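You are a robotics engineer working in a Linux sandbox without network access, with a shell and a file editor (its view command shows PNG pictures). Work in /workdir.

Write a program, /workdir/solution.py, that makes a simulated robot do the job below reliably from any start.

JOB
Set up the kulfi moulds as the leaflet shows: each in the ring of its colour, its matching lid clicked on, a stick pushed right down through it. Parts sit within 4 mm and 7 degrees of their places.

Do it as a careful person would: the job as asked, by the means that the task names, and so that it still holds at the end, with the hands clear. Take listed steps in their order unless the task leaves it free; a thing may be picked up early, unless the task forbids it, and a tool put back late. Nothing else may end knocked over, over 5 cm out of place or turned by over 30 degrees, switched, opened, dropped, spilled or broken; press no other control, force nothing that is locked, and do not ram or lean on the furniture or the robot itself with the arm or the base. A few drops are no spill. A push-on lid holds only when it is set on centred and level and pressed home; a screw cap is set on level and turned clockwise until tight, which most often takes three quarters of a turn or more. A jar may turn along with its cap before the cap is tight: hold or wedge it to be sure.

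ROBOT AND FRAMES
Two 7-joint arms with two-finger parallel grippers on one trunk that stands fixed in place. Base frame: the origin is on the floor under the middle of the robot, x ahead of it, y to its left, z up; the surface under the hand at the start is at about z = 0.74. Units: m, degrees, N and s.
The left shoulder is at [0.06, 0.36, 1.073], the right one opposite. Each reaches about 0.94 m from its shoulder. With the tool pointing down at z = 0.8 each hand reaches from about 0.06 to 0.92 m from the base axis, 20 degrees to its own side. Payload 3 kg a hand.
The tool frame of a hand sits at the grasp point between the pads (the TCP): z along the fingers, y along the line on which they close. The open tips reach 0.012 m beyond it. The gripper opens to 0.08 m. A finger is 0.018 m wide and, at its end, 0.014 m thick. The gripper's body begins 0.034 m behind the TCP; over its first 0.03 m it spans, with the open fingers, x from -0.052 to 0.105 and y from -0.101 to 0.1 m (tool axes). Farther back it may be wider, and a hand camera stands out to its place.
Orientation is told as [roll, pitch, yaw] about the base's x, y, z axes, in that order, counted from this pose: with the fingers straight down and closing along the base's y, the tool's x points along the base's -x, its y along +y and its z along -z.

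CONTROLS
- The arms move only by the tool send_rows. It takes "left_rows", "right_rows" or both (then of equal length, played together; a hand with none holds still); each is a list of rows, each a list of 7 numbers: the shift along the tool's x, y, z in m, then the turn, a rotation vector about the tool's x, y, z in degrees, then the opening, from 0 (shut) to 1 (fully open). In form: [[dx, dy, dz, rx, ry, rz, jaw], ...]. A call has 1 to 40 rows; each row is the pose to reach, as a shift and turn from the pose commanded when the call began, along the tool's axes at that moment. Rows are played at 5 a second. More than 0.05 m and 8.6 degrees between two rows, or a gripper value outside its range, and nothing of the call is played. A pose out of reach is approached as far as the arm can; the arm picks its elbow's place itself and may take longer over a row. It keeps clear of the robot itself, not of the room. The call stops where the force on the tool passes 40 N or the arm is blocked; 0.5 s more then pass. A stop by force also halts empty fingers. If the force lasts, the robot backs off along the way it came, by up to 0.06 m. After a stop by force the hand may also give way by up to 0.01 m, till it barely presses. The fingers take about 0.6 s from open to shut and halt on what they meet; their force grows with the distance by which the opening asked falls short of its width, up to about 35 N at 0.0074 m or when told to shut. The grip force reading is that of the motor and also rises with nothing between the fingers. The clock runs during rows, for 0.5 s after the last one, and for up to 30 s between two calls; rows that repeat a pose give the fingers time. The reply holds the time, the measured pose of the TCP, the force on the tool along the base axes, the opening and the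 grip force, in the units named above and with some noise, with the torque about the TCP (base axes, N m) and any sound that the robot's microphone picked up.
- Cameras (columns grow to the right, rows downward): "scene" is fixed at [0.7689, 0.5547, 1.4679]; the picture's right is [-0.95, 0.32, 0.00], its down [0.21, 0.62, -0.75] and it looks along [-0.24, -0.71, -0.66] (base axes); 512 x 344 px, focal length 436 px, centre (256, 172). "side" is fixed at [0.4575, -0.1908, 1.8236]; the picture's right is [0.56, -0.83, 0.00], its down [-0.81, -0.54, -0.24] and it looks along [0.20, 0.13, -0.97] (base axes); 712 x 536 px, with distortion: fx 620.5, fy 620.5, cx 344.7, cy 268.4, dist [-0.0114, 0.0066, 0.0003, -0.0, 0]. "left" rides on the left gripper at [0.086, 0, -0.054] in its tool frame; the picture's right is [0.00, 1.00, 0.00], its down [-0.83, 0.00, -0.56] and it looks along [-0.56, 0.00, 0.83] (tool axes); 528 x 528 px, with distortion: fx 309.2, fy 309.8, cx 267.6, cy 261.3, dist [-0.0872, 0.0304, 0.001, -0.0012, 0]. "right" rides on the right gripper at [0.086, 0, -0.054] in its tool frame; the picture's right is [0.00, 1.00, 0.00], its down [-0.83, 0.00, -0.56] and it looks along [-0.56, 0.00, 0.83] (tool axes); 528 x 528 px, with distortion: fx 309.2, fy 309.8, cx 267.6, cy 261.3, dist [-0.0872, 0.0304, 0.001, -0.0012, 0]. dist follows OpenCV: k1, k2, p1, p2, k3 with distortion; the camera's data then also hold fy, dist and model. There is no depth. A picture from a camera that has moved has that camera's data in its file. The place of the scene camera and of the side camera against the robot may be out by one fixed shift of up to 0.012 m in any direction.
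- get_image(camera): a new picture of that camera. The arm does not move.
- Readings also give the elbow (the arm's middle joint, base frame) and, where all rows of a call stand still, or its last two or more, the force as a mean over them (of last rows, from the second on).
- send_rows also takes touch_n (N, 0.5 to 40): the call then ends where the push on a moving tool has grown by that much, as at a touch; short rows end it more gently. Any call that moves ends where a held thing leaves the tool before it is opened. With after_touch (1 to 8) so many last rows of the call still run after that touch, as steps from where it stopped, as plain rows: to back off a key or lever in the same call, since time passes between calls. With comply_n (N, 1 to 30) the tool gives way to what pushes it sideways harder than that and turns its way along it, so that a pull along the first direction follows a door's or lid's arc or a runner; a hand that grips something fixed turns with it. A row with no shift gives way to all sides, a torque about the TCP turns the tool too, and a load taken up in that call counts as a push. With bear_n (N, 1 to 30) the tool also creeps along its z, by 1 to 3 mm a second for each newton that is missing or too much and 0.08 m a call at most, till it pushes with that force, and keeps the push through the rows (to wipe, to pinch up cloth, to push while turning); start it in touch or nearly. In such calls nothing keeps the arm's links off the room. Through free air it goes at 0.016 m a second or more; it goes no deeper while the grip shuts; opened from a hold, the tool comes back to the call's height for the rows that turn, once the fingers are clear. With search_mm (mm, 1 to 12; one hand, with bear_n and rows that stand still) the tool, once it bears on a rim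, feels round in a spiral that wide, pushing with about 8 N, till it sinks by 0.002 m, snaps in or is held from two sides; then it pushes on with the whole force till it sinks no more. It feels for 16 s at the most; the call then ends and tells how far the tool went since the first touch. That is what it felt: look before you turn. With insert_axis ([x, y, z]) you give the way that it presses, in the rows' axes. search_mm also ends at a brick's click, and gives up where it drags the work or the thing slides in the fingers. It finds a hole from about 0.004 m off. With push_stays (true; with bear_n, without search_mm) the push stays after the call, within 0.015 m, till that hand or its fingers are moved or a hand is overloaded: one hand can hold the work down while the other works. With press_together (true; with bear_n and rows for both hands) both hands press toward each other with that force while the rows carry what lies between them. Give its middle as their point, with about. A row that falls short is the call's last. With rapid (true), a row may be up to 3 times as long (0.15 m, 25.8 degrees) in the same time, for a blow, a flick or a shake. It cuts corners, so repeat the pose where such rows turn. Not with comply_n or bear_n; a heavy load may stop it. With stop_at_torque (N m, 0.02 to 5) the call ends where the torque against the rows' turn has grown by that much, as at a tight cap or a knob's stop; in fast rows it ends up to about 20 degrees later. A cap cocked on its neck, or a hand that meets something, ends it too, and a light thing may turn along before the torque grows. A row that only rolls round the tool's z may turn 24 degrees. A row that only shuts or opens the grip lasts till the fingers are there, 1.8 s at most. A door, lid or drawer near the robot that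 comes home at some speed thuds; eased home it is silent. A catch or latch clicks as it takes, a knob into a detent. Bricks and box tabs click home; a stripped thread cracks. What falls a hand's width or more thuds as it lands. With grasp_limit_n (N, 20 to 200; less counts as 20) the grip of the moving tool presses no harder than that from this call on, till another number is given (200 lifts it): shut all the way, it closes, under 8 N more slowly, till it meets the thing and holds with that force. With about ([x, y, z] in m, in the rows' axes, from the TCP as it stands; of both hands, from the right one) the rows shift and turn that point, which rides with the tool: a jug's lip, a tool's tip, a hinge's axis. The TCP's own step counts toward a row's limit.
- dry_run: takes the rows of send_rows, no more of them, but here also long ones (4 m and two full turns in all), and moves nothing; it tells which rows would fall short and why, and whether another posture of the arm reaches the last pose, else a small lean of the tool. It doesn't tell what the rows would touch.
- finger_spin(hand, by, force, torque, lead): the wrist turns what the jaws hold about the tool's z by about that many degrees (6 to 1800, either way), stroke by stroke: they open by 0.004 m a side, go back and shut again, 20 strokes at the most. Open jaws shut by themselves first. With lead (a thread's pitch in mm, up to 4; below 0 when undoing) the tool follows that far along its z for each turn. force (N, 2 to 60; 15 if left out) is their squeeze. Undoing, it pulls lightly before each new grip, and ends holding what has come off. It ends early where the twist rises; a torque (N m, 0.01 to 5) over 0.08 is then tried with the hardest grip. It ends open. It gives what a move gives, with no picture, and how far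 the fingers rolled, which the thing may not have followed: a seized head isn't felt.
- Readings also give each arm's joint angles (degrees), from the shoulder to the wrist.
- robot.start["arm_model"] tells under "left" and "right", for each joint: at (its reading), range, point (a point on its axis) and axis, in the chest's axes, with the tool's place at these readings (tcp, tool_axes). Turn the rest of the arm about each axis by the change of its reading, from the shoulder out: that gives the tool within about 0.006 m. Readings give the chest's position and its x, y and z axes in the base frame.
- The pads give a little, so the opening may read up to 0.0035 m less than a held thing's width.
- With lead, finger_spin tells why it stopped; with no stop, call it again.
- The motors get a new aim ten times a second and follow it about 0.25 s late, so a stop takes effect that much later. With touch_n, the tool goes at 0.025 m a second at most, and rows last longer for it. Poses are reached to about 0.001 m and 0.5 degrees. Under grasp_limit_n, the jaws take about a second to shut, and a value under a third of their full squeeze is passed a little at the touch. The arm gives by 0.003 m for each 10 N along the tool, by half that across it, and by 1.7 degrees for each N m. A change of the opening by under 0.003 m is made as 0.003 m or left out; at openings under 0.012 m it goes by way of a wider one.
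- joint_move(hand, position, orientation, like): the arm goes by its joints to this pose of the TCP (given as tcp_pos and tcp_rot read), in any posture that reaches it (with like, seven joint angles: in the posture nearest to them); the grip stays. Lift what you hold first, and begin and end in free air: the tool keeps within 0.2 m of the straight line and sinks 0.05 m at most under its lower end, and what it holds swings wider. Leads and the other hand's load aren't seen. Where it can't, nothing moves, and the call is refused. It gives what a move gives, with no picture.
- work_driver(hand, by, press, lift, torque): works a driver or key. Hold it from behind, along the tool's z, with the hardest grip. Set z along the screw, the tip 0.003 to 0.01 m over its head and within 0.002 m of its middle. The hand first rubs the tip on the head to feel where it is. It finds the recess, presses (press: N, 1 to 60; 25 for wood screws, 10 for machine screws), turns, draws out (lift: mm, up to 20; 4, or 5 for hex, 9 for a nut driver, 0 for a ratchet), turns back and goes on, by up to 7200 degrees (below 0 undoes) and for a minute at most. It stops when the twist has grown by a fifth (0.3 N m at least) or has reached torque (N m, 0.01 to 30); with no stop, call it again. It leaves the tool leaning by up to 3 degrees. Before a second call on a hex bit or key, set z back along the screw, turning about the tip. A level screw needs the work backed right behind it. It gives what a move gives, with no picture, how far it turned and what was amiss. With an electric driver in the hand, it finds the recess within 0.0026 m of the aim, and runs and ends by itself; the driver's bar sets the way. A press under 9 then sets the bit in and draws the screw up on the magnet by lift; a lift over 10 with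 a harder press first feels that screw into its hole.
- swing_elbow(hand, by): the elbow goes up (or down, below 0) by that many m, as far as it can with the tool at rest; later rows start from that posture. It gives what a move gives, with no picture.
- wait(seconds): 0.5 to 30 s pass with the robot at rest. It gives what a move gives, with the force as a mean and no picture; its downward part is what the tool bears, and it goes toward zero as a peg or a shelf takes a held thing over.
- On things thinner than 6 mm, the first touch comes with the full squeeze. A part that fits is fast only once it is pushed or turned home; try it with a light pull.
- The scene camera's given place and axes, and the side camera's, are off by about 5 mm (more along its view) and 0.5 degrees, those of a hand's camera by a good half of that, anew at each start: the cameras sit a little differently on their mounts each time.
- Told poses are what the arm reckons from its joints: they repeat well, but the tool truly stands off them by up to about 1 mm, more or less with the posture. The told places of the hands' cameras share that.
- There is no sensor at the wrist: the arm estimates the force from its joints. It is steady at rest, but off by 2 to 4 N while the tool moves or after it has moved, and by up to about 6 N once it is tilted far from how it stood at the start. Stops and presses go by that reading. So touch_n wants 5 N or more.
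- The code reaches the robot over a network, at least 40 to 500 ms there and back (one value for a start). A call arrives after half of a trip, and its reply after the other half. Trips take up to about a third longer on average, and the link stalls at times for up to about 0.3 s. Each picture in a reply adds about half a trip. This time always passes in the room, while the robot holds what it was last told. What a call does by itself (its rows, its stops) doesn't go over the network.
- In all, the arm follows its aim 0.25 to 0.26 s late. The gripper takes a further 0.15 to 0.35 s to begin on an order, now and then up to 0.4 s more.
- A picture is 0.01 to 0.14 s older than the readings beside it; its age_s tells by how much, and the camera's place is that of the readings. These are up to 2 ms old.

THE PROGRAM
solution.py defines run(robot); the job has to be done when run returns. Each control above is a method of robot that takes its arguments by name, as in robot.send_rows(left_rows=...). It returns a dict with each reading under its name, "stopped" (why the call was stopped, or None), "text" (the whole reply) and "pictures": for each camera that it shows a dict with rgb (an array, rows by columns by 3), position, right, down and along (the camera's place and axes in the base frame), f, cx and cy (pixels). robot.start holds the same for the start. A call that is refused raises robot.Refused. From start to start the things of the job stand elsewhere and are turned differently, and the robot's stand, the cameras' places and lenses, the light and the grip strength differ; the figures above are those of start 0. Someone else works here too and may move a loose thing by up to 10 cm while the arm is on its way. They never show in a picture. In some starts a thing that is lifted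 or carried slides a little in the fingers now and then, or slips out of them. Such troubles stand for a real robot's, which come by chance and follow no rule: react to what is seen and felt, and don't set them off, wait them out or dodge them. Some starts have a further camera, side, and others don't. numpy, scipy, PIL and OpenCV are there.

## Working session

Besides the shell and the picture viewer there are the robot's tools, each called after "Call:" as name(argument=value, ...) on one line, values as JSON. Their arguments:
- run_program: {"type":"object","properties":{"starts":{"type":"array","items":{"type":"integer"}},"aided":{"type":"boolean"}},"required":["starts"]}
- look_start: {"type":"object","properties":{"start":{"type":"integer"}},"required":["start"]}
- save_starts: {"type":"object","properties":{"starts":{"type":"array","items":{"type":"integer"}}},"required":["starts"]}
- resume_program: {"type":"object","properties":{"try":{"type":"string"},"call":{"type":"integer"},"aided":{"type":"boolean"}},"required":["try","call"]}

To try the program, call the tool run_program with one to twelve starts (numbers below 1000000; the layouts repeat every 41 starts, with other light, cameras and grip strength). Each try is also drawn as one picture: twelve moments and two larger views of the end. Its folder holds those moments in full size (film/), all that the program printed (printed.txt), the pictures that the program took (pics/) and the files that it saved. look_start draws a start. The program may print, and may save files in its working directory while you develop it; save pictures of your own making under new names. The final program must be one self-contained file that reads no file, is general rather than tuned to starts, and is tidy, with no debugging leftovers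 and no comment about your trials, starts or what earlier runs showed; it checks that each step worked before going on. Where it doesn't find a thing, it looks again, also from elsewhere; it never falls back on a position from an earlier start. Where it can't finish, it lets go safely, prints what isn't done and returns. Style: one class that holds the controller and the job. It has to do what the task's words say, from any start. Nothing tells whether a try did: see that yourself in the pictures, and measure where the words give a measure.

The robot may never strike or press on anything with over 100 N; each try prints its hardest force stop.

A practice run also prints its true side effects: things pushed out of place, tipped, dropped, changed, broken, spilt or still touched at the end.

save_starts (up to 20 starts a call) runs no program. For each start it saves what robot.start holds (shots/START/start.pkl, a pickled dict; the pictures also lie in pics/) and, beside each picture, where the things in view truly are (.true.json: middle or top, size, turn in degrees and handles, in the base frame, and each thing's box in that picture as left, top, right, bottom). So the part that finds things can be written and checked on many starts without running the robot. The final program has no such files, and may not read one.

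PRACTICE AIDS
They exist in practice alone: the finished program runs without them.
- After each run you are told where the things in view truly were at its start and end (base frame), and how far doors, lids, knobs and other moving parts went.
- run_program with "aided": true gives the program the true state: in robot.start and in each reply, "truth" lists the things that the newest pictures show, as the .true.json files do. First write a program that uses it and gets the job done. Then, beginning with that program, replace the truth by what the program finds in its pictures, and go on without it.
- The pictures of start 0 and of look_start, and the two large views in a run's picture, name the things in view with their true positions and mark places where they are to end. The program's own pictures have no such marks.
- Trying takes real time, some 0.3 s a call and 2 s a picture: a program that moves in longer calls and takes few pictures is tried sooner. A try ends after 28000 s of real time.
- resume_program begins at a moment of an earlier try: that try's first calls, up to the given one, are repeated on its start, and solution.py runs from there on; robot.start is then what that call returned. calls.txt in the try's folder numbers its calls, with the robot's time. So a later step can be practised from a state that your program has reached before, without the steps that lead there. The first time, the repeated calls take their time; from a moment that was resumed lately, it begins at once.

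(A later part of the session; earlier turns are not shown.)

View /workdir/view/plot.png

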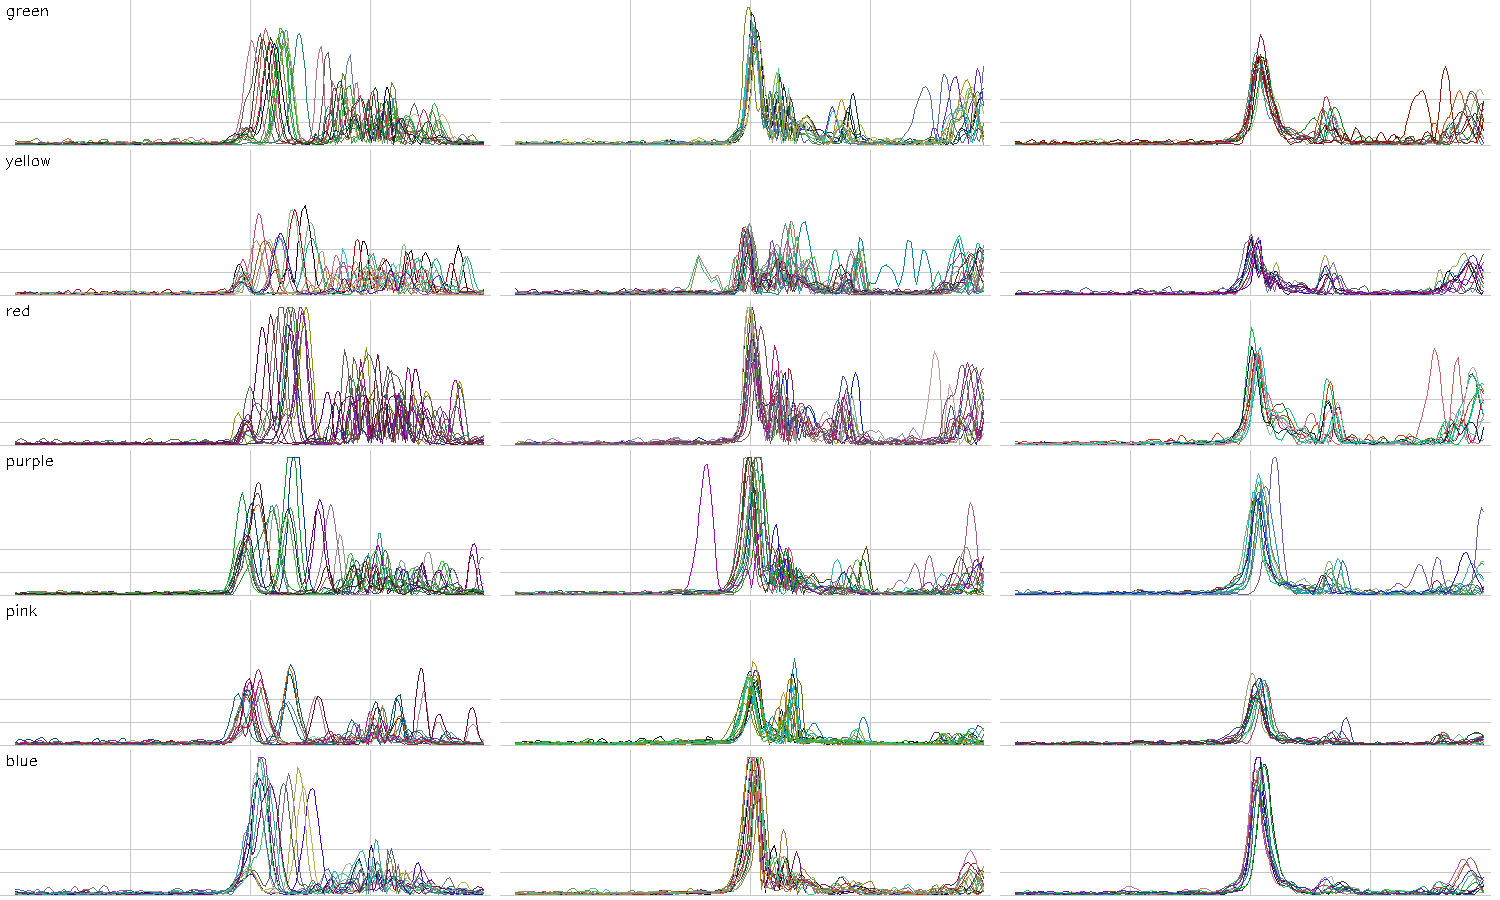

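```bash
cd /workdir; ls; wc -l src/*; cat tools/build.sh; cat src/a_head.py
```

```text
clean.py
pics
runs
shots
solution.py
src
src_v1
start0
tools
view
  626 src/a_head.py
  272 src/b_see.py
  253 src/c_move.py
  419 src/d_job.py
   96 src/z_debug.py
 1666 total
#!/bin/bash
cd /workdir
cat src/a_head.py src/b_see.py src/c_move.py src/d_job.py > clean.py
if [ "$1" = clean ]; then cp clean.py solution.py; else cat clean.py src/z_debug.py $1 > solution.py; fi
python3 -m pyflakes clean.py 2>/dev/null; python3 -c "import ast;ast.parse(open('solution.py').read())"; wc -l clean.py
"""Sets up the kulfi moulds: moulds into their rings, lids clicked on, sticks pushed down.

Parts are found by fitting their outlines to the hand cameras' pictures. A hand pose is
[x, y, z, yaw, tilt]: the fingers always close along a level line, and a tilt about that line
extends the reach. Lengths are in metres and angles in degrees.
"""
import functools
import itertools
from types import SimpleNamespace

import cv2
import numpy as np
from scipy.optimize import linear_sum_assignment
from scipy.spatial.transform import Rotation

HANDS = ("left", "right")
UP = np.array([0.0, 0.0, 1.0])
TOOL_DOWN = np.diag([-1.0, 1.0, -1.0])

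TABLE = 0.74
BOARD = TABLE + 0.009
PLATE = BOARD + 0.049
WORK_SPACE = np.array([[0.28, -0.80, TABLE - 0.012], [1.00, 0.80, PLATE + 0.11]])

# The leaflet fills the far row of rings and then the near one, each from right to left.
RING_PITCH, RING_RADIUS = 0.068, 0.031
RING_SLOTS = RING_PITCH * np.array([[row, column] for row in (0.5, -0.5) for column in (-1, 0, 1)])
RACK_HALF_SIZE = (0.071, 0.109)
FLOOR = [0.0, 0.0, 0.0, 2.0, 2.0, 0.0, 0.0]

# pieces: convex solids of revolution as (radius, height) profiles; mouth: the opening's edge;
# seat: the foot's height in the rack, and entered: one that it only gets under if it is in its
# opening; hover: the foot's height over that opening for the first look, and rise: the hand's way
# down from there. A part is held by its top end, or by its base when it has fallen over.
# depths: how far the fingers may cover it from that end; width: its width there;
# opening, release: the fingers' opening for taking it and for letting go.
SHAPES = {
    "mould": SimpleNamespace(
        pieces=[[(0.0145, 0.0), (0.022, 0.066), (0.022, 0.075)]], mouth=(0.0205, 0.075),
        radius=0.022, length=0.075, seat=PLATE - 0.043, entered=PLATE - 0.040, hover=0.045, rise=0.09, squeeze=20,
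        top=SimpleNamespace(depths=[0.024], width=0.043, opening=0.064, release=0.056),
        base=SimpleNamespace(depths=[0.037, 0.027], width=0.035, opening=0.066, release=0.056)),
    "lid": SimpleNamespace(
        pieces=[[(0.025, 0.0), (0.025, 0.0105), (0.024, 0.0118)], [(0.007, 0.0118), (0.007, 0.0253)]],
        mouth=(0.005, 0.0253),
        radius=0.025, length=0.0253, seat=PLATE + 0.0228, entered=PLATE + 0.0275, hover=0.065, rise=0.075, squeeze=200,
        top=SimpleNamespace(depths=[0.0115], width=0.014, opening=0.036, release=0.030),
        base=SimpleNamespace(depths=[0.009], width=0.049, opening=0.070, release=0.066)),
    "stick": SimpleNamespace(
        pieces=[[(0.0025, 0.0), (0.0025, 0.125)]], mouth=None,
        radius=0.0025, length=0.125, seat=PLATE - 0.040, entered=PLATE + 0.046, hover=0.045, rise=0.135, squeeze=200,
        top=SimpleNamespace(depths=[0.027], width=0.005, opening=0.022, release=0.020),
        base=SimpleNamespace(depths=[0.07, 0.055, 0.04, 0.025], width=0.005, opening=0.026, release=0.022)),
}
HOLDER_HEIGHT = 0.025

FULL_OPENING = 0.08
FINGERTIP = 0.012
ARM_GIVE = 0.0005
SPARE_REACH = 0.007
TRAVEL_GAP = 0.018
HOVER, LOW_HOVER = 0.10, 0.04
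MEETING_POINT = np.array([0.47, 0.0, 0.95])
YAWS = np.arange(-240.0, 241.0, 10.0)
TILTS = (0.0, 7.0, -7.0, 14.0, -14.0, 21.0, -21.0, 28.0, -28.0)
SEARCH_OFFSETS = [(x, y) for x in (0.12, -0.10) for y in (-0.5, -0.25, 0.0, 0.25, 0.5)]
HAND_OVER_COST, DETOUR_COST = 6.0, 12.0
MAX_STEPS = 24

# Hue range and least saturation, after balancing the picture on the wooden board.
HUES = {"purple": (-100, -38, 0.2), "pink": (-30, 14, 0.17), "red": (-6, 18, 0.35),
        "yellow": (37, 58, 0.57), "green": (85, 150, 0.17), "blue": (205, 245, 0.25),
        "bamboo": (24, 46, 0.36)}
COLOURS = [colour for colour in HUES if colour != "bamboo"]
WOOD_RGB = np.array([1.26, 1.0, 0.70])


def changed(thing, **fields):
    """A copy of a namespace with some fields replaced."""
    return SimpleNamespace(**{**vars(thing), **fields})


def other_hand(hand):
    return HANDS[1 - HANDS.index(hand)]


def unit(vectors):
    return vectors / np.maximum(np.linalg.norm(vectors, axis=-1, keepdims=True), 1e-12)


def turned(rotation_vector):
    return cv2.Rodrigues(np.asarray(rotation_vector, float))[0]


def heading(yaw):
    """The level unit vector at a yaw."""
    return np.array([np.cos(np.radians(yaw)), np.sin(np.radians(yaw)), 0.0])


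def tool_axes(pose):
    """The tool's axes as columns; a positive tilt swings the fingertips along the heading."""
    return turned(np.radians(pose[3]) * UP) @ turned([0.0, -np.radians(pose[4]), 0.0]) @ TOOL_DOWN


def shifted(pose, vector):
    return pose + np.append(vector, [0.0, 0.0])


def bearing(vector):
    return np.degrees(np.arctan2(vector[1], vector[0]))


def lean(axis):
    """Degrees between an axis and the vertical."""
    return np.degrees(np.arccos(np.clip(axis[2], -1.0, 1.0)))


def pitch(axis):
    """The tilt at which a hand holds upright an axis that is given in its tool frame."""
    return (np.degrees(np.arctan2(-axis[0], -axis[2])) + 140.0) % 360.0 - 140.0


def middle(part):
    return part.foot + part.axis * SHAPES[part.kind].length / 2.0


def lowest(part):
    return np.vstack(solids(part))[:, 2].min()


def reversed_part(part):
    return changed(part, foot=2.0 * middle(part) - part.foot, axis=-part.axis)


def directions(count):
    """Unit vectors spread evenly over all directions."""
    heights, angles = np.linspace(1.0, -1.0, count), np.pi * (3.0 - np.sqrt(5.0)) * np.arange(count)
    radii = np.sqrt(1.0 - heights ** 2)
    return np.column_stack([radii * np.cos(angles), radii * np.sin(angles), heights])


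def crosswise(axis):
    """Two unit vectors square to an axis and to each other."""
    first = unit(np.cross(axis, [1.0, 0.0, 0.0] if abs(axis[0]) < 0.8 else UP))
    return np.array([first, np.cross(axis, first)])


def circle(centre, axis, radius, count=48):
    angles = np.linspace(0.0, 2.0 * np.pi, count, endpoint=False)
    return centre + radius * np.column_stack([np.cos(angles), np.sin(angles)]) @ crosswise(axis)


def solid_points(kind, foot, axis, count=48):
    """Points on the edge circles of a part, one array for each convex piece."""
    return [np.vstack([circle(foot + height * axis, axis, radius, count) for radius, height in piece])
            for piece in SHAPES[kind].pieces]


def solids(part, count=24):
    return solid_points(part.kind, part.foot, part.axis, count)


def finger_boxes(opening):
    """Both fingers as (low, high) boxes in the tool frame."""
    half = opening / 2.0
    sections = [(0.009, 0.0, 0.0145, -0.007, 0.012), (0.0095, 0.006, 0.020, -0.016, -0.007),
                (0.0105, 0.008, 0.027, -0.040, -0.016)]
    return [((-x, side * (half + inner), top), (x, side * (half + outer), tip))
            for side in (-1, 1) for x, inner, outer, top, tip in sections]


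def hand_points(opening):
    """Points on the fingers, body, cable box, camera and wrist, in the tool frame."""
    boxes = [(box, 0.005) for box in finger_boxes(opening)] + [
        (((-0.024, -0.103, -0.100), (0.024, 0.103, -0.034)), 0.010),
        (((-0.054, -0.020, -0.090), (-0.025, 0.020, -0.042)), 0.010),
        (((0.068, -0.022, -0.085), (0.110, 0.022, -0.044)), 0.010),
        (((0.025, -0.008, -0.070), (0.070, 0.008, -0.062)), 0.010),
        (((-0.090, -0.090, -0.115), (0.090, 0.090, -0.115)), 0.020)]
    points = []
    for (low, high), spacing in boxes:
        ticks = [np.linspace(a, b, int(np.ceil(abs(b - a) / spacing)) + 1) for a, b in zip(low, high)]
        grid = np.array(list(itertools.product(*ticks)))
        points.append(grid[np.isclose(grid[:, 0], low[0]) | np.isclose(grid[:, 0], high[0])
                           | np.isclose(grid[:, 2], high[2])])
    return np.vstack(points)


def finger_lead(axis):
    """How far the fingertips reach from the TCP along an axis that is given in the tool frame."""
    return FINGERTIP * abs(axis[2]) + 0.009 * abs(axis[0])


def grasp_pose(part, grasp):
    """The pose in which the fingers cover a part to the grasp's depth, clear of what it lies on."""
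    shape, pose = SHAPES[part.kind], np.array([0.0, 0.0, 0.0, grasp.yaw, grasp.tilt])
    lead = finger_lead(part.axis @ tool_axes(pose))
    if grasp.hold is shape.top:
        return shifted(pose, part.foot + (shape.length - grasp.depth + lead) * part.axis)
    pose[:3] = part.foot + (grasp.depth - lead) * part.axis + 0.004 * (UP - part.axis[2] * part.axis)
    pose[2] = max(pose[2], lowest(part) + finger_lead(UP @ tool_axes(pose)))
    return pose


def way_out(part, grasp):
    """The direction from which the fingers come at a part."""
    return part.axis if grasp.hold is SHAPES[part.kind].top else UP


def clears_palm(part, grasp):
    pose = grasp_pose(part, grasp)
    return ((np.vstack(solids(part, 8)) - pose[:3]) @ tool_axes(pose)[:, 2]).min() > -0.028


def top_grip(kind, angle):
    """The foot and axis, in the tool frame, of a part held by its top end at a pitch."""
    shape, axis = SHAPES[kind], UP @ tool_axes([0.0, 0.0, 0.0, 0.0, angle])
    return -(shape.length - shape.top.depths[0] + finger_lead(axis)) * axis, axis


def holding_pose(grip, foot, yaw):
    """The pose that holds a gripped part upright with its foot at a place."""
    pose = np.array([0.0, 0.0, 0.0, yaw, pitch(grip[1])])
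    return shifted(pose, foot - tool_axes(pose) @ grip[0])


def columns(part):
    """Rounded upright boxes that enclose a part's pieces."""
    found = []
    for piece in SHAPES[part.kind].pieces:
        radii, heights = np.array(piece).T
        centre, half = part.foot + part.axis * (heights[0] + heights[-1]) / 2.0, part.axis * np.ptp(heights) / 2.0
        top = centre[2] + abs(half[2]) + radii.max() * np.linalg.norm(part.axis[:2])
        found.append([*centre[:2], bearing(half), np.linalg.norm(half[:2]), 0.0, radii.max(), top])
    return found


def column_offsets(points, boxes):
    """How far each point lies beside and above each of some rounded upright boxes.

    A column is [x, y, yaw, half length, half width, corner radius, top].
    """
    x, y, yaw, half_length, half_width, radius, top = np.array(boxes).T
    dx, dy = points[:, 0, None] - x, points[:, 1, None] - y
    cos, sin = np.cos(np.radians(yaw)), np.sin(np.radians(yaw))
    beside = np.hypot(np.maximum(np.abs(dx * cos + dy * sin) - half_length, 0.0),
                      np.maximum(np.abs(dy * cos - dx * sin) - half_width, 0.0)) - radius
    return beside, points[:, 2, None] - top


def project(view, points):
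    """Pixel places of points in the base frame."""
    local = (points - view.position) @ view.axes
    depth = np.maximum(local[..., 2], 1e-3)
    x, y = np.clip(local[..., 0] / depth, -2.0, 2.0), np.clip(local[..., 1] / depth, -2.0, 2.0)
    k1, k2, p1, p2, k3 = view.distortion
    r2 = x * x + y * y
    gain = 1.0 + r2 * (k1 + r2 * (k2 + r2 * k3))
    return view.centre + view.focal * np.stack([x * gain + 2 * p1 * x * y + p2 * (r2 + 2 * x * x),
                                                y * gain + p1 * (r2 + 2 * y * y) + 2 * p2 * x * y], -1)


def ray(view, pixel):
    flat = ((np.asarray(pixel, float) - view.centre) / view.focal).reshape(1, 1, 2)
    return unit(view.axes @ np.append(cv2.undistortPoints(flat, np.eye(3), view.distortion), 1.0))


def on_plane(view, pixel, height):
    """Where a pixel's ray meets the level plane at a height."""
    along = ray(view, pixel)
    return view.position + along * (height - view.position[2]) / min(along[2], -1e-3)


def triangulate(sightings):
    """The point nearest to the rays of some (view, pixel) pairs, and by how much they miss it."""
    across = np.array([np.eye(3) - np.outer(ray(*sighting), ray(*sighting)) for sighting in sightings])
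    eyes = np.array([view.position for view, _ in sightings])
    point = np.linalg.lstsq(np.vstack(across), np.einsum("kij,kj->ki", across, eyes).ravel(), rcond=None)[0]
    return point, np.linalg.norm(np.einsum("kij,kj->ki", across, point - eyes), axis=1).max()


def in_work_space(point):
    return np.all((WORK_SPACE[0] < point) & (point < WORK_SPACE[1]))


def sample(image, pixels, outside=0.0):
    """Interpolates an image at an array of pixel places."""
    grid = np.atleast_2d(pixels).astype(np.float32)
    grid = grid.reshape(grid.shape[0], -1, 2)
    values = cv2.remap(image, grid, None, cv2.INTER_LINEAR, borderValue=outside)
    return values.reshape(pixels.shape[:-1] + image.shape[2:])


def painted(view, point_sets, grow=0):
    """A mask of the picture's pixels that some convex point sets cover."""
    mask = np.zeros(view.hidden.shape, np.uint8)
    for points in point_sets:
        if ((points - view.position) @ view.axes[:, 2]).min() > 0.01:
            hull = cv2.convexHull(np.round(project(view, points) * 8).astype(np.int32))
            cv2.fillConvexPoly(mask, hull, 1, shift=3)
    if grow:
        mask = cv2.dilate(mask, cv2.getStructuringElement(cv2.MORPH_ELLIPSE, (2 * grow + 1,) * 2))
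    return mask.astype(np.float32)


def without(view, parts):
    """The view with the pixels that some parts cover hidden as well."""
    covered = painted(view, [solid for part in parts for solid in solids(part, 16)], 2)
    return changed(view, hidden=np.maximum(view.hidden, covered))


def cropped(view, points, margin):
    """The window of a view round some points."""
    pixels, size = project(view, points), np.array(view.hidden.shape[::-1])
    low = np.clip(pixels.min(axis=0) - margin, 0, size - 2).astype(int)
    high = np.clip(pixels.max(axis=0) + margin, low + 2, size).astype(int)
    window = np.s_[low[1]:high[1], low[0]:high[0]]
    return changed(view, centre=view.centre - low, hidden=view.hidden[window], value=view.value[window],
                   masks={colour: mask[window] for colour, mask in view.masks.items()})


def thin_lines(view):
    """How much each pixel looks like part of a thin bamboo-coloured line."""
    levels = np.clip(view.features + np.float32([80, 80, 0]), 0, 255).astype(np.uint8)
    contrast = np.linalg.norm(levels.astype(np.float32) - cv2.medianBlur(levels, 21), axis=2)
    return np.clip((contrast - 2.0) / 10.0, 0.0, 1.0) * view.masks["bamboo"]


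def loop_normals(pixels):
    """Outward normals along a closed convex curve in a picture."""
    tangents = np.roll(pixels, -1, axis=0) - np.roll(pixels, 1, axis=0)
    normals = unit(tangents[:, ::-1] * [1.0, -1.0])
    return normals * np.sign(((pixels - pixels.mean(axis=0)) * normals).sum())


def outline(view, kind, foot, axis):
    """Points on a part's silhouette, and their outward normals in the picture."""
    hulls = [solid[cv2.convexHull(project(view, solid).astype(np.float32), returnPoints=False).ravel()]
             for solid in solid_points(kind, foot, axis)]
    spacing, least = (5.0, 0.25) if kind == "stick" else (3.5, 0.0)
    points, normals = [], []
    for hull in hulls:
        ends = np.vstack([hull, hull[:1]])
        steps = np.maximum(np.linalg.norm(np.diff(project(view, ends), axis=0), axis=1) / spacing, least)
        along = np.concatenate([[0.0], np.cumsum(steps)])
        at = np.linspace(0.0, along[-1], int(np.clip(along[-1], 12, 200)), endpoint=False)
        loop = np.stack([np.interp(at, along, ends[:, i]) for i in range(3)], axis=1)
        pixels = project(view, loop)
        shown = np.ones(len(loop), bool)
        for other in hulls:
            if other is not hull:
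                shown &= sample(painted(view, [other]), pixels) < 0.1
        points.append(loop[shown])
        normals.append(loop_normals(pixels)[shown])
    return np.vstack(points), np.vstack(normals)


def find_edges(view, pixels, normals, reach, colour):
    """Seeks along each normal the edge where a colour ends, or with no colour where dark ends.

    Returns how far along the normals the edges lie, and how sure each one is.
    """
    offsets = np.arange(-reach - 2.5, reach + 2.6, 0.5)
    lines = pixels[:, None] + offsets[:, None] * normals[:, None]
    profile = sample(view.features, lines)
    change = profile[:, 4:] - profile[:, :-4]
    strength = np.linalg.norm(change, axis=2) if colour else np.maximum(1.5 * change[..., 2], 0.0)
    score = strength[:, 2:-2] * np.exp(-0.5 * (offsets[4:-4] / reach) ** 2)
    if colour:
        inside = sample(view.masks[colour], lines)
        floor = 0.5 if colour == "bamboo" else 0.2
        score *= floor + np.clip(inside[:, :-8] - inside[:, 8:], 0.0, 1.0)
    around = score.argmax(axis=1)[:, None] + np.arange(5)
    peak = np.take_along_axis(strength, around, axis=1)
    mass = np.maximum(peak - 0.6 * peak.max(axis=1, keepdims=True), 1e-6)
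    shift = (mass * offsets[2:-2][around]).sum(axis=1) / mass.sum(axis=1)
    crest = np.maximum(peak[:, 0], peak[:, 4]) < peak.max(axis=1)
    return shift, np.clip((peak[:, 2] - 2.0) / 10.0, 0.0, 1.0) * crest


def fit_edges(marks, spread, reaches):
    """Fits a model's parameters to edges in pictures, by robust Gauss-Newton steps.

    marks(x) lists groups (view, normals, colour, pixels), where pixels(x) places the group's
    marks in the view. spread is each parameter's expected size. Returns the parameters and the
    share of the visible marks that lie on an edge.
    """
    spread = np.asarray(spread, float)
    x, support = np.zeros(len(spread)), 0.0
    for reach in reaches:
        slopes, shifts, weights = [], [], []
        for view, normals, colour, pixels in marks(x):
            at = pixels(x)
            shown = sample(view.hidden, at, outside=1.0) < 0.1
            if shown.any():
                shift, weight = find_edges(view, at[shown], normals[shown], reach, colour)
                slope = [((pixels(x + 1e-3 * step) - at) * normals).sum(axis=1) for step in np.diag(spread)]
                slopes.append(1e3 * np.array(slope).T[shown])
                shifts.append(shift)
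                weights.append(weight)
        if sum(map(len, shifts)) < 10:
            return x, 0.0
        slopes, shifts, weights = np.vstack(slopes), np.concatenate(shifts), np.concatenate(weights)
        step = np.zeros(len(x))
        for scale in np.geomspace(reach, max(0.5, reach / 6.0), 6):
            trust = weights / (1.0 + ((shifts - slopes @ step) / scale) ** 2) ** 2
            step = np.linalg.solve(slopes.T @ (trust[:, None] * slopes) + np.eye(len(x)),
                                   slopes.T @ (trust * shifts) - x / spread)
        x = x + step * spread
        support = np.mean((np.abs(shifts - slopes @ step) < 1.0) & (weights > 0.15))
    return x, support


def fit_part(views, part, shifts, turns=(), pivot=None, reaches=(8, 4, 2, 2), above=-1.0):
    """Fits a part's outline, letting it shift along and turn about the given vectors.

    Each vector's length is the expected size of that change. Only marks over the height above
    count. Returns the fitted copy, with the share of its outline that was seen as support.
    """
    shape = SHAPES[part.kind]
    pivot = middle(part) if pivot is None else pivot
    twists = np.array([np.append(shift, np.zeros(3)) for shift in shifts]
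                      + [np.append(np.zeros(3), turn) for turn in turns])

    def motion(x):
        twist = x @ twists
        return pivot + twist[:3], turned(twist[3:])

    def placed(x):
        origin, turn = motion(x)
        return origin + turn @ (part.foot - pivot), turn @ part.axis

    def group(view, x, points, normals, colour):
        origin, turn = motion(x)
        keep = points[:, 2] > above
        local = (points[keep] - origin) @ turn
        return view, normals[keep], colour, lambda y: project(view, motion(y)[0] + local @ motion(y)[1].T)

    def marks(x):
        foot, axis = placed(x)
        groups = []
        for view in views:
            groups.append(group(view, x, *outline(view, part.kind, foot, axis), part.colour))
            if shape.mouth:
                centre = foot + shape.mouth[1] * axis
                mouth, eye = circle(centre, axis, shape.mouth[0]), unit(view.position - centre)
                near = (mouth - centre) @ eye > -0.2 * shape.mouth[0]
                if eye @ axis > 0.25:
                    groups.append(group(view, x, mouth[near], loop_normals(project(view, mouth))[near], None))
        return [found for found in groups if len(found[1])]

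    x, support = fit_edges(marks, np.ones(len(twists)), reaches)
    foot, axis = placed(x)
    return changed(part, foot=foot, axis=axis, support=support)


def fit_standing_stick(views, stick, spread):
    """Fits a stick that stands in its holder, where it may lean a little."""
    return fit_part(views, stick, spread * np.eye(3)[:2], 0.008 * np.eye(3)[:2],
                    stick.foot + 0.1 * stick.axis, (4, 3, 2, 2), BOARD + HOLDER_HEIGHT + 0.005)


def fit_loose(views, part, spread, reaches=(8, 4, 2, 2)):
    """Fits a part that is not in the rack; one that stands on the board or table stays on it."""
    if part.state == "held" or lean(part.axis) > 8.0 or part.foot[2] > BOARD + 0.0045:
        return fit_part(views, part, np.diag([spread, spread, 0.002]), 0.03 * crosswise(part.axis), reaches=reaches)
    if part.kind == "stick":
        return fit_standing_stick(views, part, 0.002)
    rough = fit_part(views, changed(part, axis=UP), np.diag([spread, spread, 0.004]), reaches=reaches)
    sight = rough.foot - np.mean([view.position for view in views], axis=0)
    rough.foot = rough.foot + sight / sight[2] * ((TABLE if rough.foot[2] < BOARD - 0.0035 else BOARD) - rough.foot[2])
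    return fit_part(views, rough, 0.002 * np.eye(3)[:2], reaches=(4, 2, 2))


def colour_steps(view, pixels, span):
    """How much the colour changes round each of a line of pixels that runs up the picture."""
    profile = np.mean([sample(view.features, pixels + [side, 0.0]) for side in (-1.5, 0.0, 1.5)], axis=0)
    return np.pad(np.linalg.norm(profile[2 * span:] - profile[:-2 * span], axis=1), span)


def first_peak(places, steps, least, width):
    """The place of the first step of some strength, or zero if there is none."""
    first = np.argmax(steps > least)
    return places[first + steps[first:first + width].argmax()] if steps[first] > least else 0.0


def stick_slide(view, stick):
    """How far a held stick has slid down, from where its top end shows between the fingers."""
    shape = SHAPES["stick"]
    slides = np.arange(shape.top.depths[0] - 0.001, -0.008, -0.0003)
    back = -shape.radius * view.tool[:, 0]
    pixels = project(view, stick.foot + back + (shape.length - slides[:, None]) * stick.axis)
    steps = colour_steps(view, pixels, 2)[:-5] * (1.0 - 0.65 * sample(view.masks["bamboo"], pixels[5:]))
    return first_peak(slides, steps, np.clip(0.7 * steps.max(), 6.0, 12.0), 6)


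def stick_swing(view, tip):
    """By what angle about the closing line a held stick's visible end lies off a supposed tip."""
    angles = np.arange(-20.0, 20.0, 0.15)
    arm = tip + SHAPES["stick"].radius * view.tool[:, 0] - view.tcp
    places = view.tcp + Rotation.from_rotvec(np.radians(angles)[:, None] * view.tool[:, 1]).apply(arm)
    return first_peak(angles, colour_steps(view, project(view, places), 3), 8.0, 9)


def template(view, part):
    """Masks of the pixels that should show a part's colour, and of those just around it.

    A standing mould's lower wall and inner bottom are left out, since they mirror other things.
    """
    whole = solids(part)
    inside = painted(view, whole)
    around = painted(view, whole, int(np.clip(0.12 * np.sqrt(inside.sum()), 3, 9))) - painted(view, whole, 1)
    if part.kind == "mould" and lean(part.axis) < 45.0:
        rims = [circle(part.foot + height * part.axis, part.axis, radius, 24)
                for radius, height in ((0.020, 0.05), (0.022, 0.075), (0.013, 0.002))]
        inside = painted(view, [np.vstack(rims[:2])]) * (1.0 - painted(view, rims[2:]))
    return inside, around


def likeness(view, part):
    """How well a mould's or lid's colour fills just its outline, and how much of that shows."""
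    points = np.vstack(solids(part))
    view = cropped(view, points, 12)
    inside, around = template(view, part)
    shown, mask = 1.0 - view.hidden, view.masks[part.colour]
    if (inside * shown).sum() < 40 or (around * shown).sum() < 10:
        return 0.0, 0.0
    fill = (mask * inside * shown).sum() / (inside * shown).sum()
    spill = (mask * around * shown).sum() / (around * shown).sum()
    centre = part.foot + SHAPES[part.kind].length * part.axis
    top = shown * painted(view, [circle(centre, part.axis, 0.016)]) > 0
    shade = np.median(view.value[top]) if top.any() and unit(view.position - centre) @ part.axis > 0.6 else 0.55
    doubt = np.clip(2.0 * (shade - 0.55) * (1.0 if part.kind == "mould" else -1.0), 0.0, 0.3)
    in_frame = painted(view, solids(part)).sum() / cv2.contourArea(cv2.convexHull(np.float32(project(view, points))))
    return fill - 1.5 * spill - doubt, min(in_frame, 1.0) * (inside * shown).sum() / inside.sum()


def agreement(views, part):
    """The mean likeness over the views that show a good deal of the part."""
    scores, shares = np.array([likeness(view, part) for view in views]).T
    weights = np.where(shares > 0.45, shares, 0.0)
    return scores @ weights / (weights.sum() + 0.1)


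def patches(view, colour):
    """The pixel centres of the largest patches of a colour that are about a part's size."""
    mask = cv2.morphologyEx(view.masks[colour] * (1.0 - view.hidden), cv2.MORPH_OPEN, np.ones((3, 3)))
    _, _, stats, centres = cv2.connectedComponentsWithStats(mask.astype(np.uint8))
    found = []
    for patch in 1 + np.argsort(-stats[1:, cv2.CC_STAT_AREA])[:8]:
        place = on_plane(view, centres[patch], BOARD + 0.025)
        scale = view.focal[0] / np.linalg.norm(place - view.position)
        if in_work_space(place) and 3e-4 < stats[patch, cv2.CC_STAT_AREA] / scale ** 2 < 1e-2:
            found.append(centres[patch])
    return found


def stand_on_patch(view, part, pixel):
    """A part standing on the board, where its outline is best filled by a patch of its colour."""
    half = SHAPES[part.kind].length / 2.0
    part = changed(part, foot=on_plane(view, pixel, BOARD + half) - half * UP, axis=UP)
    for _ in range(2):
        inside, around = template(view, part)
        if inside.sum() < 30 or around.sum() < 10:
            break
        x, y, width, height = cv2.boundingRect((inside + around).astype(np.uint8))
        kernel = (inside / inside.sum() - 0.7 * around / around.sum())[y:y + height, x:x + width]
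        pad = max(width, height) // 2
        mask = np.pad(np.where(view.hidden > 0, 0.4, view.masks[part.colour]).astype(np.float32), pad,
                      constant_values=0.4)
        scores = cv2.matchTemplate(mask[y:y + height + 2 * pad, x:x + width + 2 * pad],
                                   kernel.astype(np.float32), cv2.TM_CCORR)
        shift = np.array(cv2.minMaxLoc(scores)[3]) - pad
        part.foot = on_plane(view, project(view, middle(part)) + shift, BOARD + half) - half * UP
    return part


def stick_guesses(views, stick, place):
    """Poses of any attitude, round a place, in which a stick explains thin lines in all views."""
    length = SHAPES["stick"].length
    maps = [np.where(view.hidden > 0, 0.35, cv2.GaussianBlur(thin_lines(view), (0, 0), 1.0)) for view in views]

    def evidence(points):
        return np.array([sample(lines, project(view, points), 0.35) for view, lines in zip(views, maps)])

    across = np.arange(-0.16, 0.16, 0.0025)
    points = np.stack(np.meshgrid(place[0] + across, place[1] + across,
                                  np.arange(TABLE + 0.0025, PLATE + 0.17, 0.0045)), axis=-1)
    votes = evidence(points)
    points = points[(votes.min(axis=0) > 0.3) & (np.sort(votes, axis=0)[-2] > 0.5)]
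    if len(points) < 10:
        return
    first, second = points[np.random.default_rng(0).integers(len(points), size=(2, 40000))]
    apart = np.linalg.norm(first - second, axis=1)
    chosen = np.flatnonzero((apart > 0.3 * length) & (apart < length))[:4000]
    if not len(chosen):
        return
    axes = unit(first - second)[chosen]
    axes *= np.where(axes[:, 2:] < 0.0, -1.0, 1.0)
    lines = (first + second)[chosen, None] / 2.0 + axes[:, None] * np.arange(-30, 31)[:, None] * length / 30.0
    kernel = np.concatenate([np.full(3, -0.06), np.full(31, 1.0 / 31.0), np.full(3, -0.06)])
    scores = np.lib.stride_tricks.sliding_window_view(evidence(lines).mean(axis=0), len(kernel), axis=1) @ kernel
    feet = lines[np.arange(len(lines)), 3 + scores.argmax(axis=1)]
    scores, middles = scores.max(axis=1), feet + axes * length / 2.0
    for _ in range(4):
        best = scores.argmax()
        if scores[best] > 0.4:
            yield changed(stick, foot=feet[best], axis=axes[best])
        scores[np.linalg.norm(middles - middles[best], axis=1) < 0.015] = 0.0


def climb(views, part):
    """Shifts and turns a supposed mould or lid for as long as its agreement grows."""
    best, half = agreement(views, part), SHAPES[part.kind].length / 2.0
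    for step in (0.008, 0.008, 0.008, 0.004, 0.004, 0.002):
        for k, sign in itertools.product(range(5), (step, -step)):
            centre = middle(part) + (sign * np.eye(3)[k] if k < 3 else 0.0)
            axis = part.axis if k < 3 else unit(part.axis + 30.0 * sign * crosswise(part.axis)[k - 3])
            trial = changed(part, foot=centre - half * axis, axis=axis)
            score = agreement(views, trial)
            if score > best:
                best, part = score, trial
    return part
```

```bash
cd /workdir; cat src/b_see.py
```

```text
class KulfiJob:
    """The robot's controller, what it knows of the scene, and the job."""

    def __init__(self, robot):
        self.robot = robot
        self.reading = robot.start
        self.arms = {hand: self.describe_arm(hand) for hand in HANDS}
        self.balance = {}
        self.rack = None
        self.order = []
        self.fixtures = []
        self.holder_yaw = 0.0
        self.parts = []

    def describe_arm(self, hand):
        """The arm's dimensions from its model, and the state kept for its hand."""
        model = self.robot.start["arm_model"][hand]
        points, tcp = np.array(model["point"]), np.array(model["tcp"])
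        along = np.array(model["tool_axes"][2])
        wrist = tcp - points[5]
        return SimpleNamespace(
            shoulder=points[1] + self.robot.start["chest position"],
            span=np.linalg.norm(points[3] - points[1]) + np.linalg.norm(points[4] - points[3]),
            length=wrist @ along, offset=np.linalg.norm(np.cross(wrist, along)),
            side=1.0 if hand == "left" else -1.0, roll_range=model["range"][6],
            yaw=0.0, opening=FULL_OPENING, squeeze=200, parked=False, held=None, grasp=None, grip=None, setbacks=0,
            mounts=[], camera_error=np.zeros(6))

    # ---------------------------------------------------------------- pictures

    def look(self, camera):
        return self.make_view(camera, self.robot.get_image(camera=camera)["pictures"][camera])

    def make_view(self, camera, picture):
        """Prepares a picture: colour masks, edge features, hidden pixels and the camera's pose."""
        image = cv2.GaussianBlur(picture["rgb"].astype(np.float32), (0, 0), 0.7)
        image = (image * self.white_balance(camera, image)).astype(np.float32)
        hue, saturation, value = cv2.split(cv2.cvtColor(image, cv2.COLOR_RGB2HSV))
        hue = (hue + 105.0) % 360.0 - 105.0
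        masks = {colour: (hue > low) & (hue < high) & (saturation > least) & (value > 8)
                 for colour, (low, high, least) in HUES.items()}
        reddish = hue + 40.0 * saturation > 25.0
        masks["red"] &= reddish
        masks["pink"] &= ~reddish
        wood = (hue > 24) & (hue < 38) & (saturation > 0.3) & (saturation < 0.6)
        red, green, blue = cv2.split(image)
        hidden = np.ones(hue.shape, np.float32)
        hidden[5:-5, 5:-5] = 0.0
        view = SimpleNamespace(
            told=(np.array(picture["position"], float),
                  np.array([picture["right"], picture["down"], picture["along"]], float).T),
            focal=np.array([picture["f"], picture.get("fy", picture["f"])]),
            centre=np.array([picture["cx"], picture["cy"]]),
            distortion=np.array(picture.get("dist", np.zeros(5)), float),
            masks={colour: mask.astype(np.float32) for colour, mask in masks.items()},
            features=cv2.merge([red - green, green - blue, (red + green + blue) / 4.5])
            * np.float32(110.0 / np.median(value)),
            value=value / np.median(value[wood] if wood.sum() > 1000 else value), hidden=hidden)
        view.position, view.axes = view.told
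        if camera in HANDS:
            self.mount_view(camera, view)
        return view

    def white_balance(self, camera, image):
        """Channel gains that give the board its usual colour, taken once for each camera."""
        if camera not in self.balance:
            hue, saturation, _ = cv2.split(cv2.cvtColor(image, cv2.COLOR_RGB2HSV))
            wood = image[(hue > 18) & (hue < 40) & (saturation > 0.3) & (saturation < 0.66)]
            if len(wood) < 0.03 * hue.size:
                return np.ones(3)
            self.balance[camera] = WOOD_RGB / np.median(wood / wood[:, 1:2], axis=0)
        return self.balance[camera]

    def mount_view(self, hand, view):
        """Gives a hand camera's view its corrected pose and the tool's, and hides the fingers."""
        arm = self.arms[hand]
        position, axes = self.measured(hand)
        arm.mounts.append(np.column_stack([axes.T @ view.axes, axes.T @ (view.position - position)]))
        mount = np.mean(arm.mounts, axis=0)
        view.tool = view.axes @ mount[:, :3].T
        view.tcp = view.position - view.tool @ mount[:, 3]
        view.position, view.axes = self.true_camera(view, arm.camera_error)
        if arm.held:
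            self.carry_along(hand, view.tcp, view.tool)
        corners = [np.array(list(itertools.product(*zip(*box))))
                   for box in finger_boxes(self.reading[hand + "_grip_width"])]
        corners.append(np.array(list(itertools.product((-0.02, 0.02), (-0.1, 0.1), (-0.06, -0.036)))))
        fingers = painted(view, [view.tcp + box @ view.tool.T for box in corners], grow=3)
        view.hidden = np.maximum(view.hidden, fingers)

    @staticmethod
    def true_camera(view, error):
        position, axes = view.told
        return position + axes @ error[:3], axes @ turned(error[3:])

    # ---------------------------------------------------------------- the rack

    @staticmethod
    def ring_centres(rack):
        """The six rings' centres for a rack pose [x, y, yaw]."""
        return (np.append(rack[:2], PLATE) + RING_SLOTS[:, :1] * heading(rack[2])
                + RING_SLOTS[:, 1:] * heading(rack[2] + 90.0))

    def seat(self, part):
        """Where the foot of a part belongs."""
        return np.append(self.ring_centres(self.rack)[part.ring, :2], SHAPES[part.kind].seat)

    def spot_rack(self, views):
        """Seeks the grid of six coloured rings, and reads each ring's colour."""
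        cell = 0.003
        xs, ys = (np.arange(low, high, cell) for low, high in WORK_SPACE.T[:2])
        plane = np.stack(np.broadcast_arrays(xs[:, None], ys, PLATE), axis=-1)
        distance = cell * np.hypot(*np.mgrid[-12:13, -12:13])
        band, hole = np.abs(distance - 0.026) < 0.004, distance < 0.016
        kernel = (band / band.sum() - hole / hole.sum()).astype(np.float32)
        ringness = np.zeros((len(COLOURS),) + plane.shape[:2], np.float32)
        for view in views:
            pixels = project(view, plane)
            for layer, colour in zip(ringness, COLOURS):
                np.maximum(layer, cv2.filter2D(sample(view.masks[colour], pixels), -1, kernel), out=layer)
        any_ring, best = ringness.max(axis=0), (0.0, None, None)
        for yaw in np.arange(-90.0, 90.0, 3.0):
            slots = np.round(self.ring_centres([0.0, 0.0, yaw])[:, :2] / cell).astype(int)
            total = sum(np.roll(any_ring, -slot, axis=(0, 1)) for slot in slots) / len(slots)
            i, j = np.unravel_index(total.argmax(), total.shape)
            if total[i, j] > best[0]:
                best = (total[i, j], np.array([xs[i], ys[j], yaw]), slots + [i, j])
        if best[0] < 0.45:
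            return False
        self.rack = best[1]
        if not self.order:
            shares = ringness[:, best[2][:, 0], best[2][:, 1]].T
            self.order = [COLOURS[k] for k in linear_sum_assignment(shares, maximize=True)[1]]
        return True

    def fit_rack(self, views, reaches, camera_error=None):
        """Refines the rack's pose on the rings' edges; given a camera error, refines that too."""
        centre = np.append(self.rack[:2], PLATE)
        rings = [circle(ring, UP, RING_RADIUS, 40) for ring in self.ring_centres(self.rack)]

        def pixels(view, ring, x):
            if camera_error is not None:
                view.position, view.axes = self.true_camera(view, camera_error + x[5:])
            return project(view, centre + [x[0], x[1], 0.0] + (ring - centre) @ turned(x[2:5]).T)

        def marks(x):
            return [(view, loop_normals(pixels(view, ring, x)), colour,
                     lambda x, view=view, ring=ring: pixels(view, ring, x))
                    for view in views for ring, colour in zip(rings, self.order)]

        spread = [0.01, 0.01, 0.0003, 0.0003, 0.05] + [0.003] * 3 + [0.005] * 3
        x, support = fit_edges(marks, spread[:5] if camera_error is None else spread, reaches)
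        if support < 0.45:
            return False
        self.rack = self.rack + [x[0], x[1], np.degrees(x[4])]
        if camera_error is not None:
            camera_error += x[5:]
        return True

    # ---------------------------------------------------------------- the parts

    def in_state(self, *states):
        return [part for part in self.parts if part.state in states]

    def unblocked(self, view, part):
        """The view with the parts hidden that are held or may stand before this one."""
        def distance(other):
            ends = other.foot, other.foot + SHAPES[other.kind].length * other.axis
            return np.linalg.norm(max(ends, key=lambda end: end[2]) - view.position)

        return without(view, [other for other in self.in_state("loose", "held", "set") if other.name != part.name and (
            other.state == "held" or part.foot is not None and other.kind != "stick"
            and distance(other) < distance(part) and np.linalg.norm(middle(other) - middle(part)) > 0.03)])

    def unexplained(self, view, part, states=("set",)):
        """Like unblocked, with the part's ring and other parts of its colour hidden too."""
        view = without(self.unblocked(view, part), [other for other in self.in_state(*states)
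                                                    if other.colour == part.colour and other.name != part.name])
        for centre, colour in zip(self.ring_centres(self.rack), self.order):
            if colour == part.colour:
                ring = (painted(view, [circle(centre, UP, RING_RADIUS + 0.002)], 2)
                        - painted(view, [circle(centre, UP, RING_RADIUS - 0.014)]))
                view.hidden = np.maximum(view.hidden, ring)
        return view

    def locate_standing(self, views, part, near=np.inf):
        """Seeks a mould or lid that stands on the board; where it is found, notes its pose."""
        best, best_score, tried = None, 0.62, []
        rival_kind = "lid" if part.kind == "mould" else "mould"
        for view in views:
            view = self.unexplained(view, changed(part, foot=None))
            for pixel in patches(view, part.colour):
                guess = stand_on_patch(view, part, pixel)
                if (near < np.inf and np.linalg.norm(guess.foot - part.foot) > near
                        or any(np.linalg.norm(guess.foot - foot) < 0.003 for foot in tried)):
                    continue
                tried.append(guess.foot)
                open_views = [self.unexplained(other, guess) for other in views]
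                score = agreement(open_views, guess)
                if score > best_score and score > agreement(
                        open_views, stand_on_patch(view, changed(part, kind=rival_kind), pixel)):
                    best, best_score = guess, score
        return best is not None and self.note(
            part, fit_loose([self.unblocked(view, best) for view in views], best, 0.008), 0.4)

    @staticmethod
    def note(part, fitted, least_support):
        """Takes over the pose of a fit that enough edges support."""
        if fitted.support < least_support:
            return False
        part.foot, part.axis = fitted.foot, fitted.axis
        if part.state == "lost":
            part.state = "loose"
        return True

    def patch_guesses(self, views, part):
        """Poses of any attitude in which a mould or lid explains patches seen in several views."""
        known = ("loose", "set")
        sightings = [[(view, pixel) for pixel in patches(self.unexplained(view, changed(part, foot=None), known),
                                                         part.colour)] for view in views]
        pairs = [pair for lists in itertools.combinations(sightings, 2) for pair in itertools.product(*lists)]
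        centres, axes, half = [], directions(70), SHAPES[part.kind].length / 2.0
        for centre, miss in sorted(map(triangulate, pairs), key=lambda found: found[1]):
            if miss > 0.008 or not in_work_space(centre) or any(np.linalg.norm(centre - old) < 0.03 for old in centres):
                continue
            centres.append(centre)
            guesses = [changed(part, foot=centre - half * axis, axis=axis) for axis in axes]
            open_views = [self.unexplained(view, guesses[0], known) for view in views]
            scores = np.array([agreement(open_views, guess) for guess in guesses])
            for _ in range(2):
                if scores.max() > 0.2:
                    guess = guesses[scores.argmax()]
                    scores[np.abs(axes @ guess.axis) > 0.7] = 0.0
                    climbed = [climb(open_views, start) for start in (guess, reversed_part(guess))]
                    yield from (guess for guess in climbed if agreement(open_views, guess) > 0.5)

    def locate_tumbled(self, views, part, place):
        """Seeks a part in any attitude, at any height; where it is found, notes its pose."""
        if part.kind == "stick":
            blank = changed(part, foot=None)
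            guesses = stick_guesses([self.unexplained(view, blank, ("loose", "set")) for view in views], part, place)
        else:
            guesses = self.patch_guesses(views, part)
        fits = [fit_part([self.unblocked(view, guess) for view in views], guess,
                         0.006 * np.eye(3), 0.1 * crosswise(guess.axis)) for guess in guesses]
        fits = [fit for fit in fits if lowest(fit) > TABLE - 0.005]
        return bool(fits) and self.note(part, max(fits, key=lambda fit: fit.support + 0.05 * fit.axis[2]), 0.5)

    def spot_standing_sticks(self, views):
        """The upright sticks, outside the rack, that several views agree on."""
        cell, shape = 0.002, SHAPES["stick"]
        xs, ys = (np.arange(centre - 0.3, centre + 0.3, cell) for centre in self.rack[:2])
        votes, voters = np.zeros((len(xs), len(ys))), np.zeros((len(xs), len(ys)))
        for view in views:
            lines = thin_lines(view)
            for share in [*np.linspace(0.35, 0.96, 7), 1.06, 1.12]:
                level = np.stack(np.broadcast_arrays(xs[:, None], ys, BOARD + share * shape.length), axis=-1)
                pixels = project(view, level)
                shown = 1.0 - sample(view.hidden, pixels, outside=1.0)
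                votes += shown * sample(lines, pixels) * (1.0 if share < 1.0 else -1.0)
                voters += shown * (share < 1.0)
        score, sticks = cv2.GaussianBlur(votes / (voters + 5.0), (0, 0), 0.7), []
        for centre in self.ring_centres(self.rack):
            score[np.hypot(xs[:, None] - centre[0], ys - centre[1]) < RING_PITCH * 0.75] = 0.0
        while len(sticks) < len(COLOURS) and score.max() > 0.3:
            i, j = np.unravel_index(score.argmax(), score.shape)
            score[np.hypot(xs[:, None] - xs[i], ys - ys[j]) < 0.028] = 0.0
            guess = SimpleNamespace(kind="stick", colour="bamboo", foot=np.array([xs[i], ys[j], BOARD]), axis=UP)
            stick = fit_standing_stick(views, guess, 0.003)
            if stick.support > 0.45:
                sticks.append(stick)
        return sticks
```

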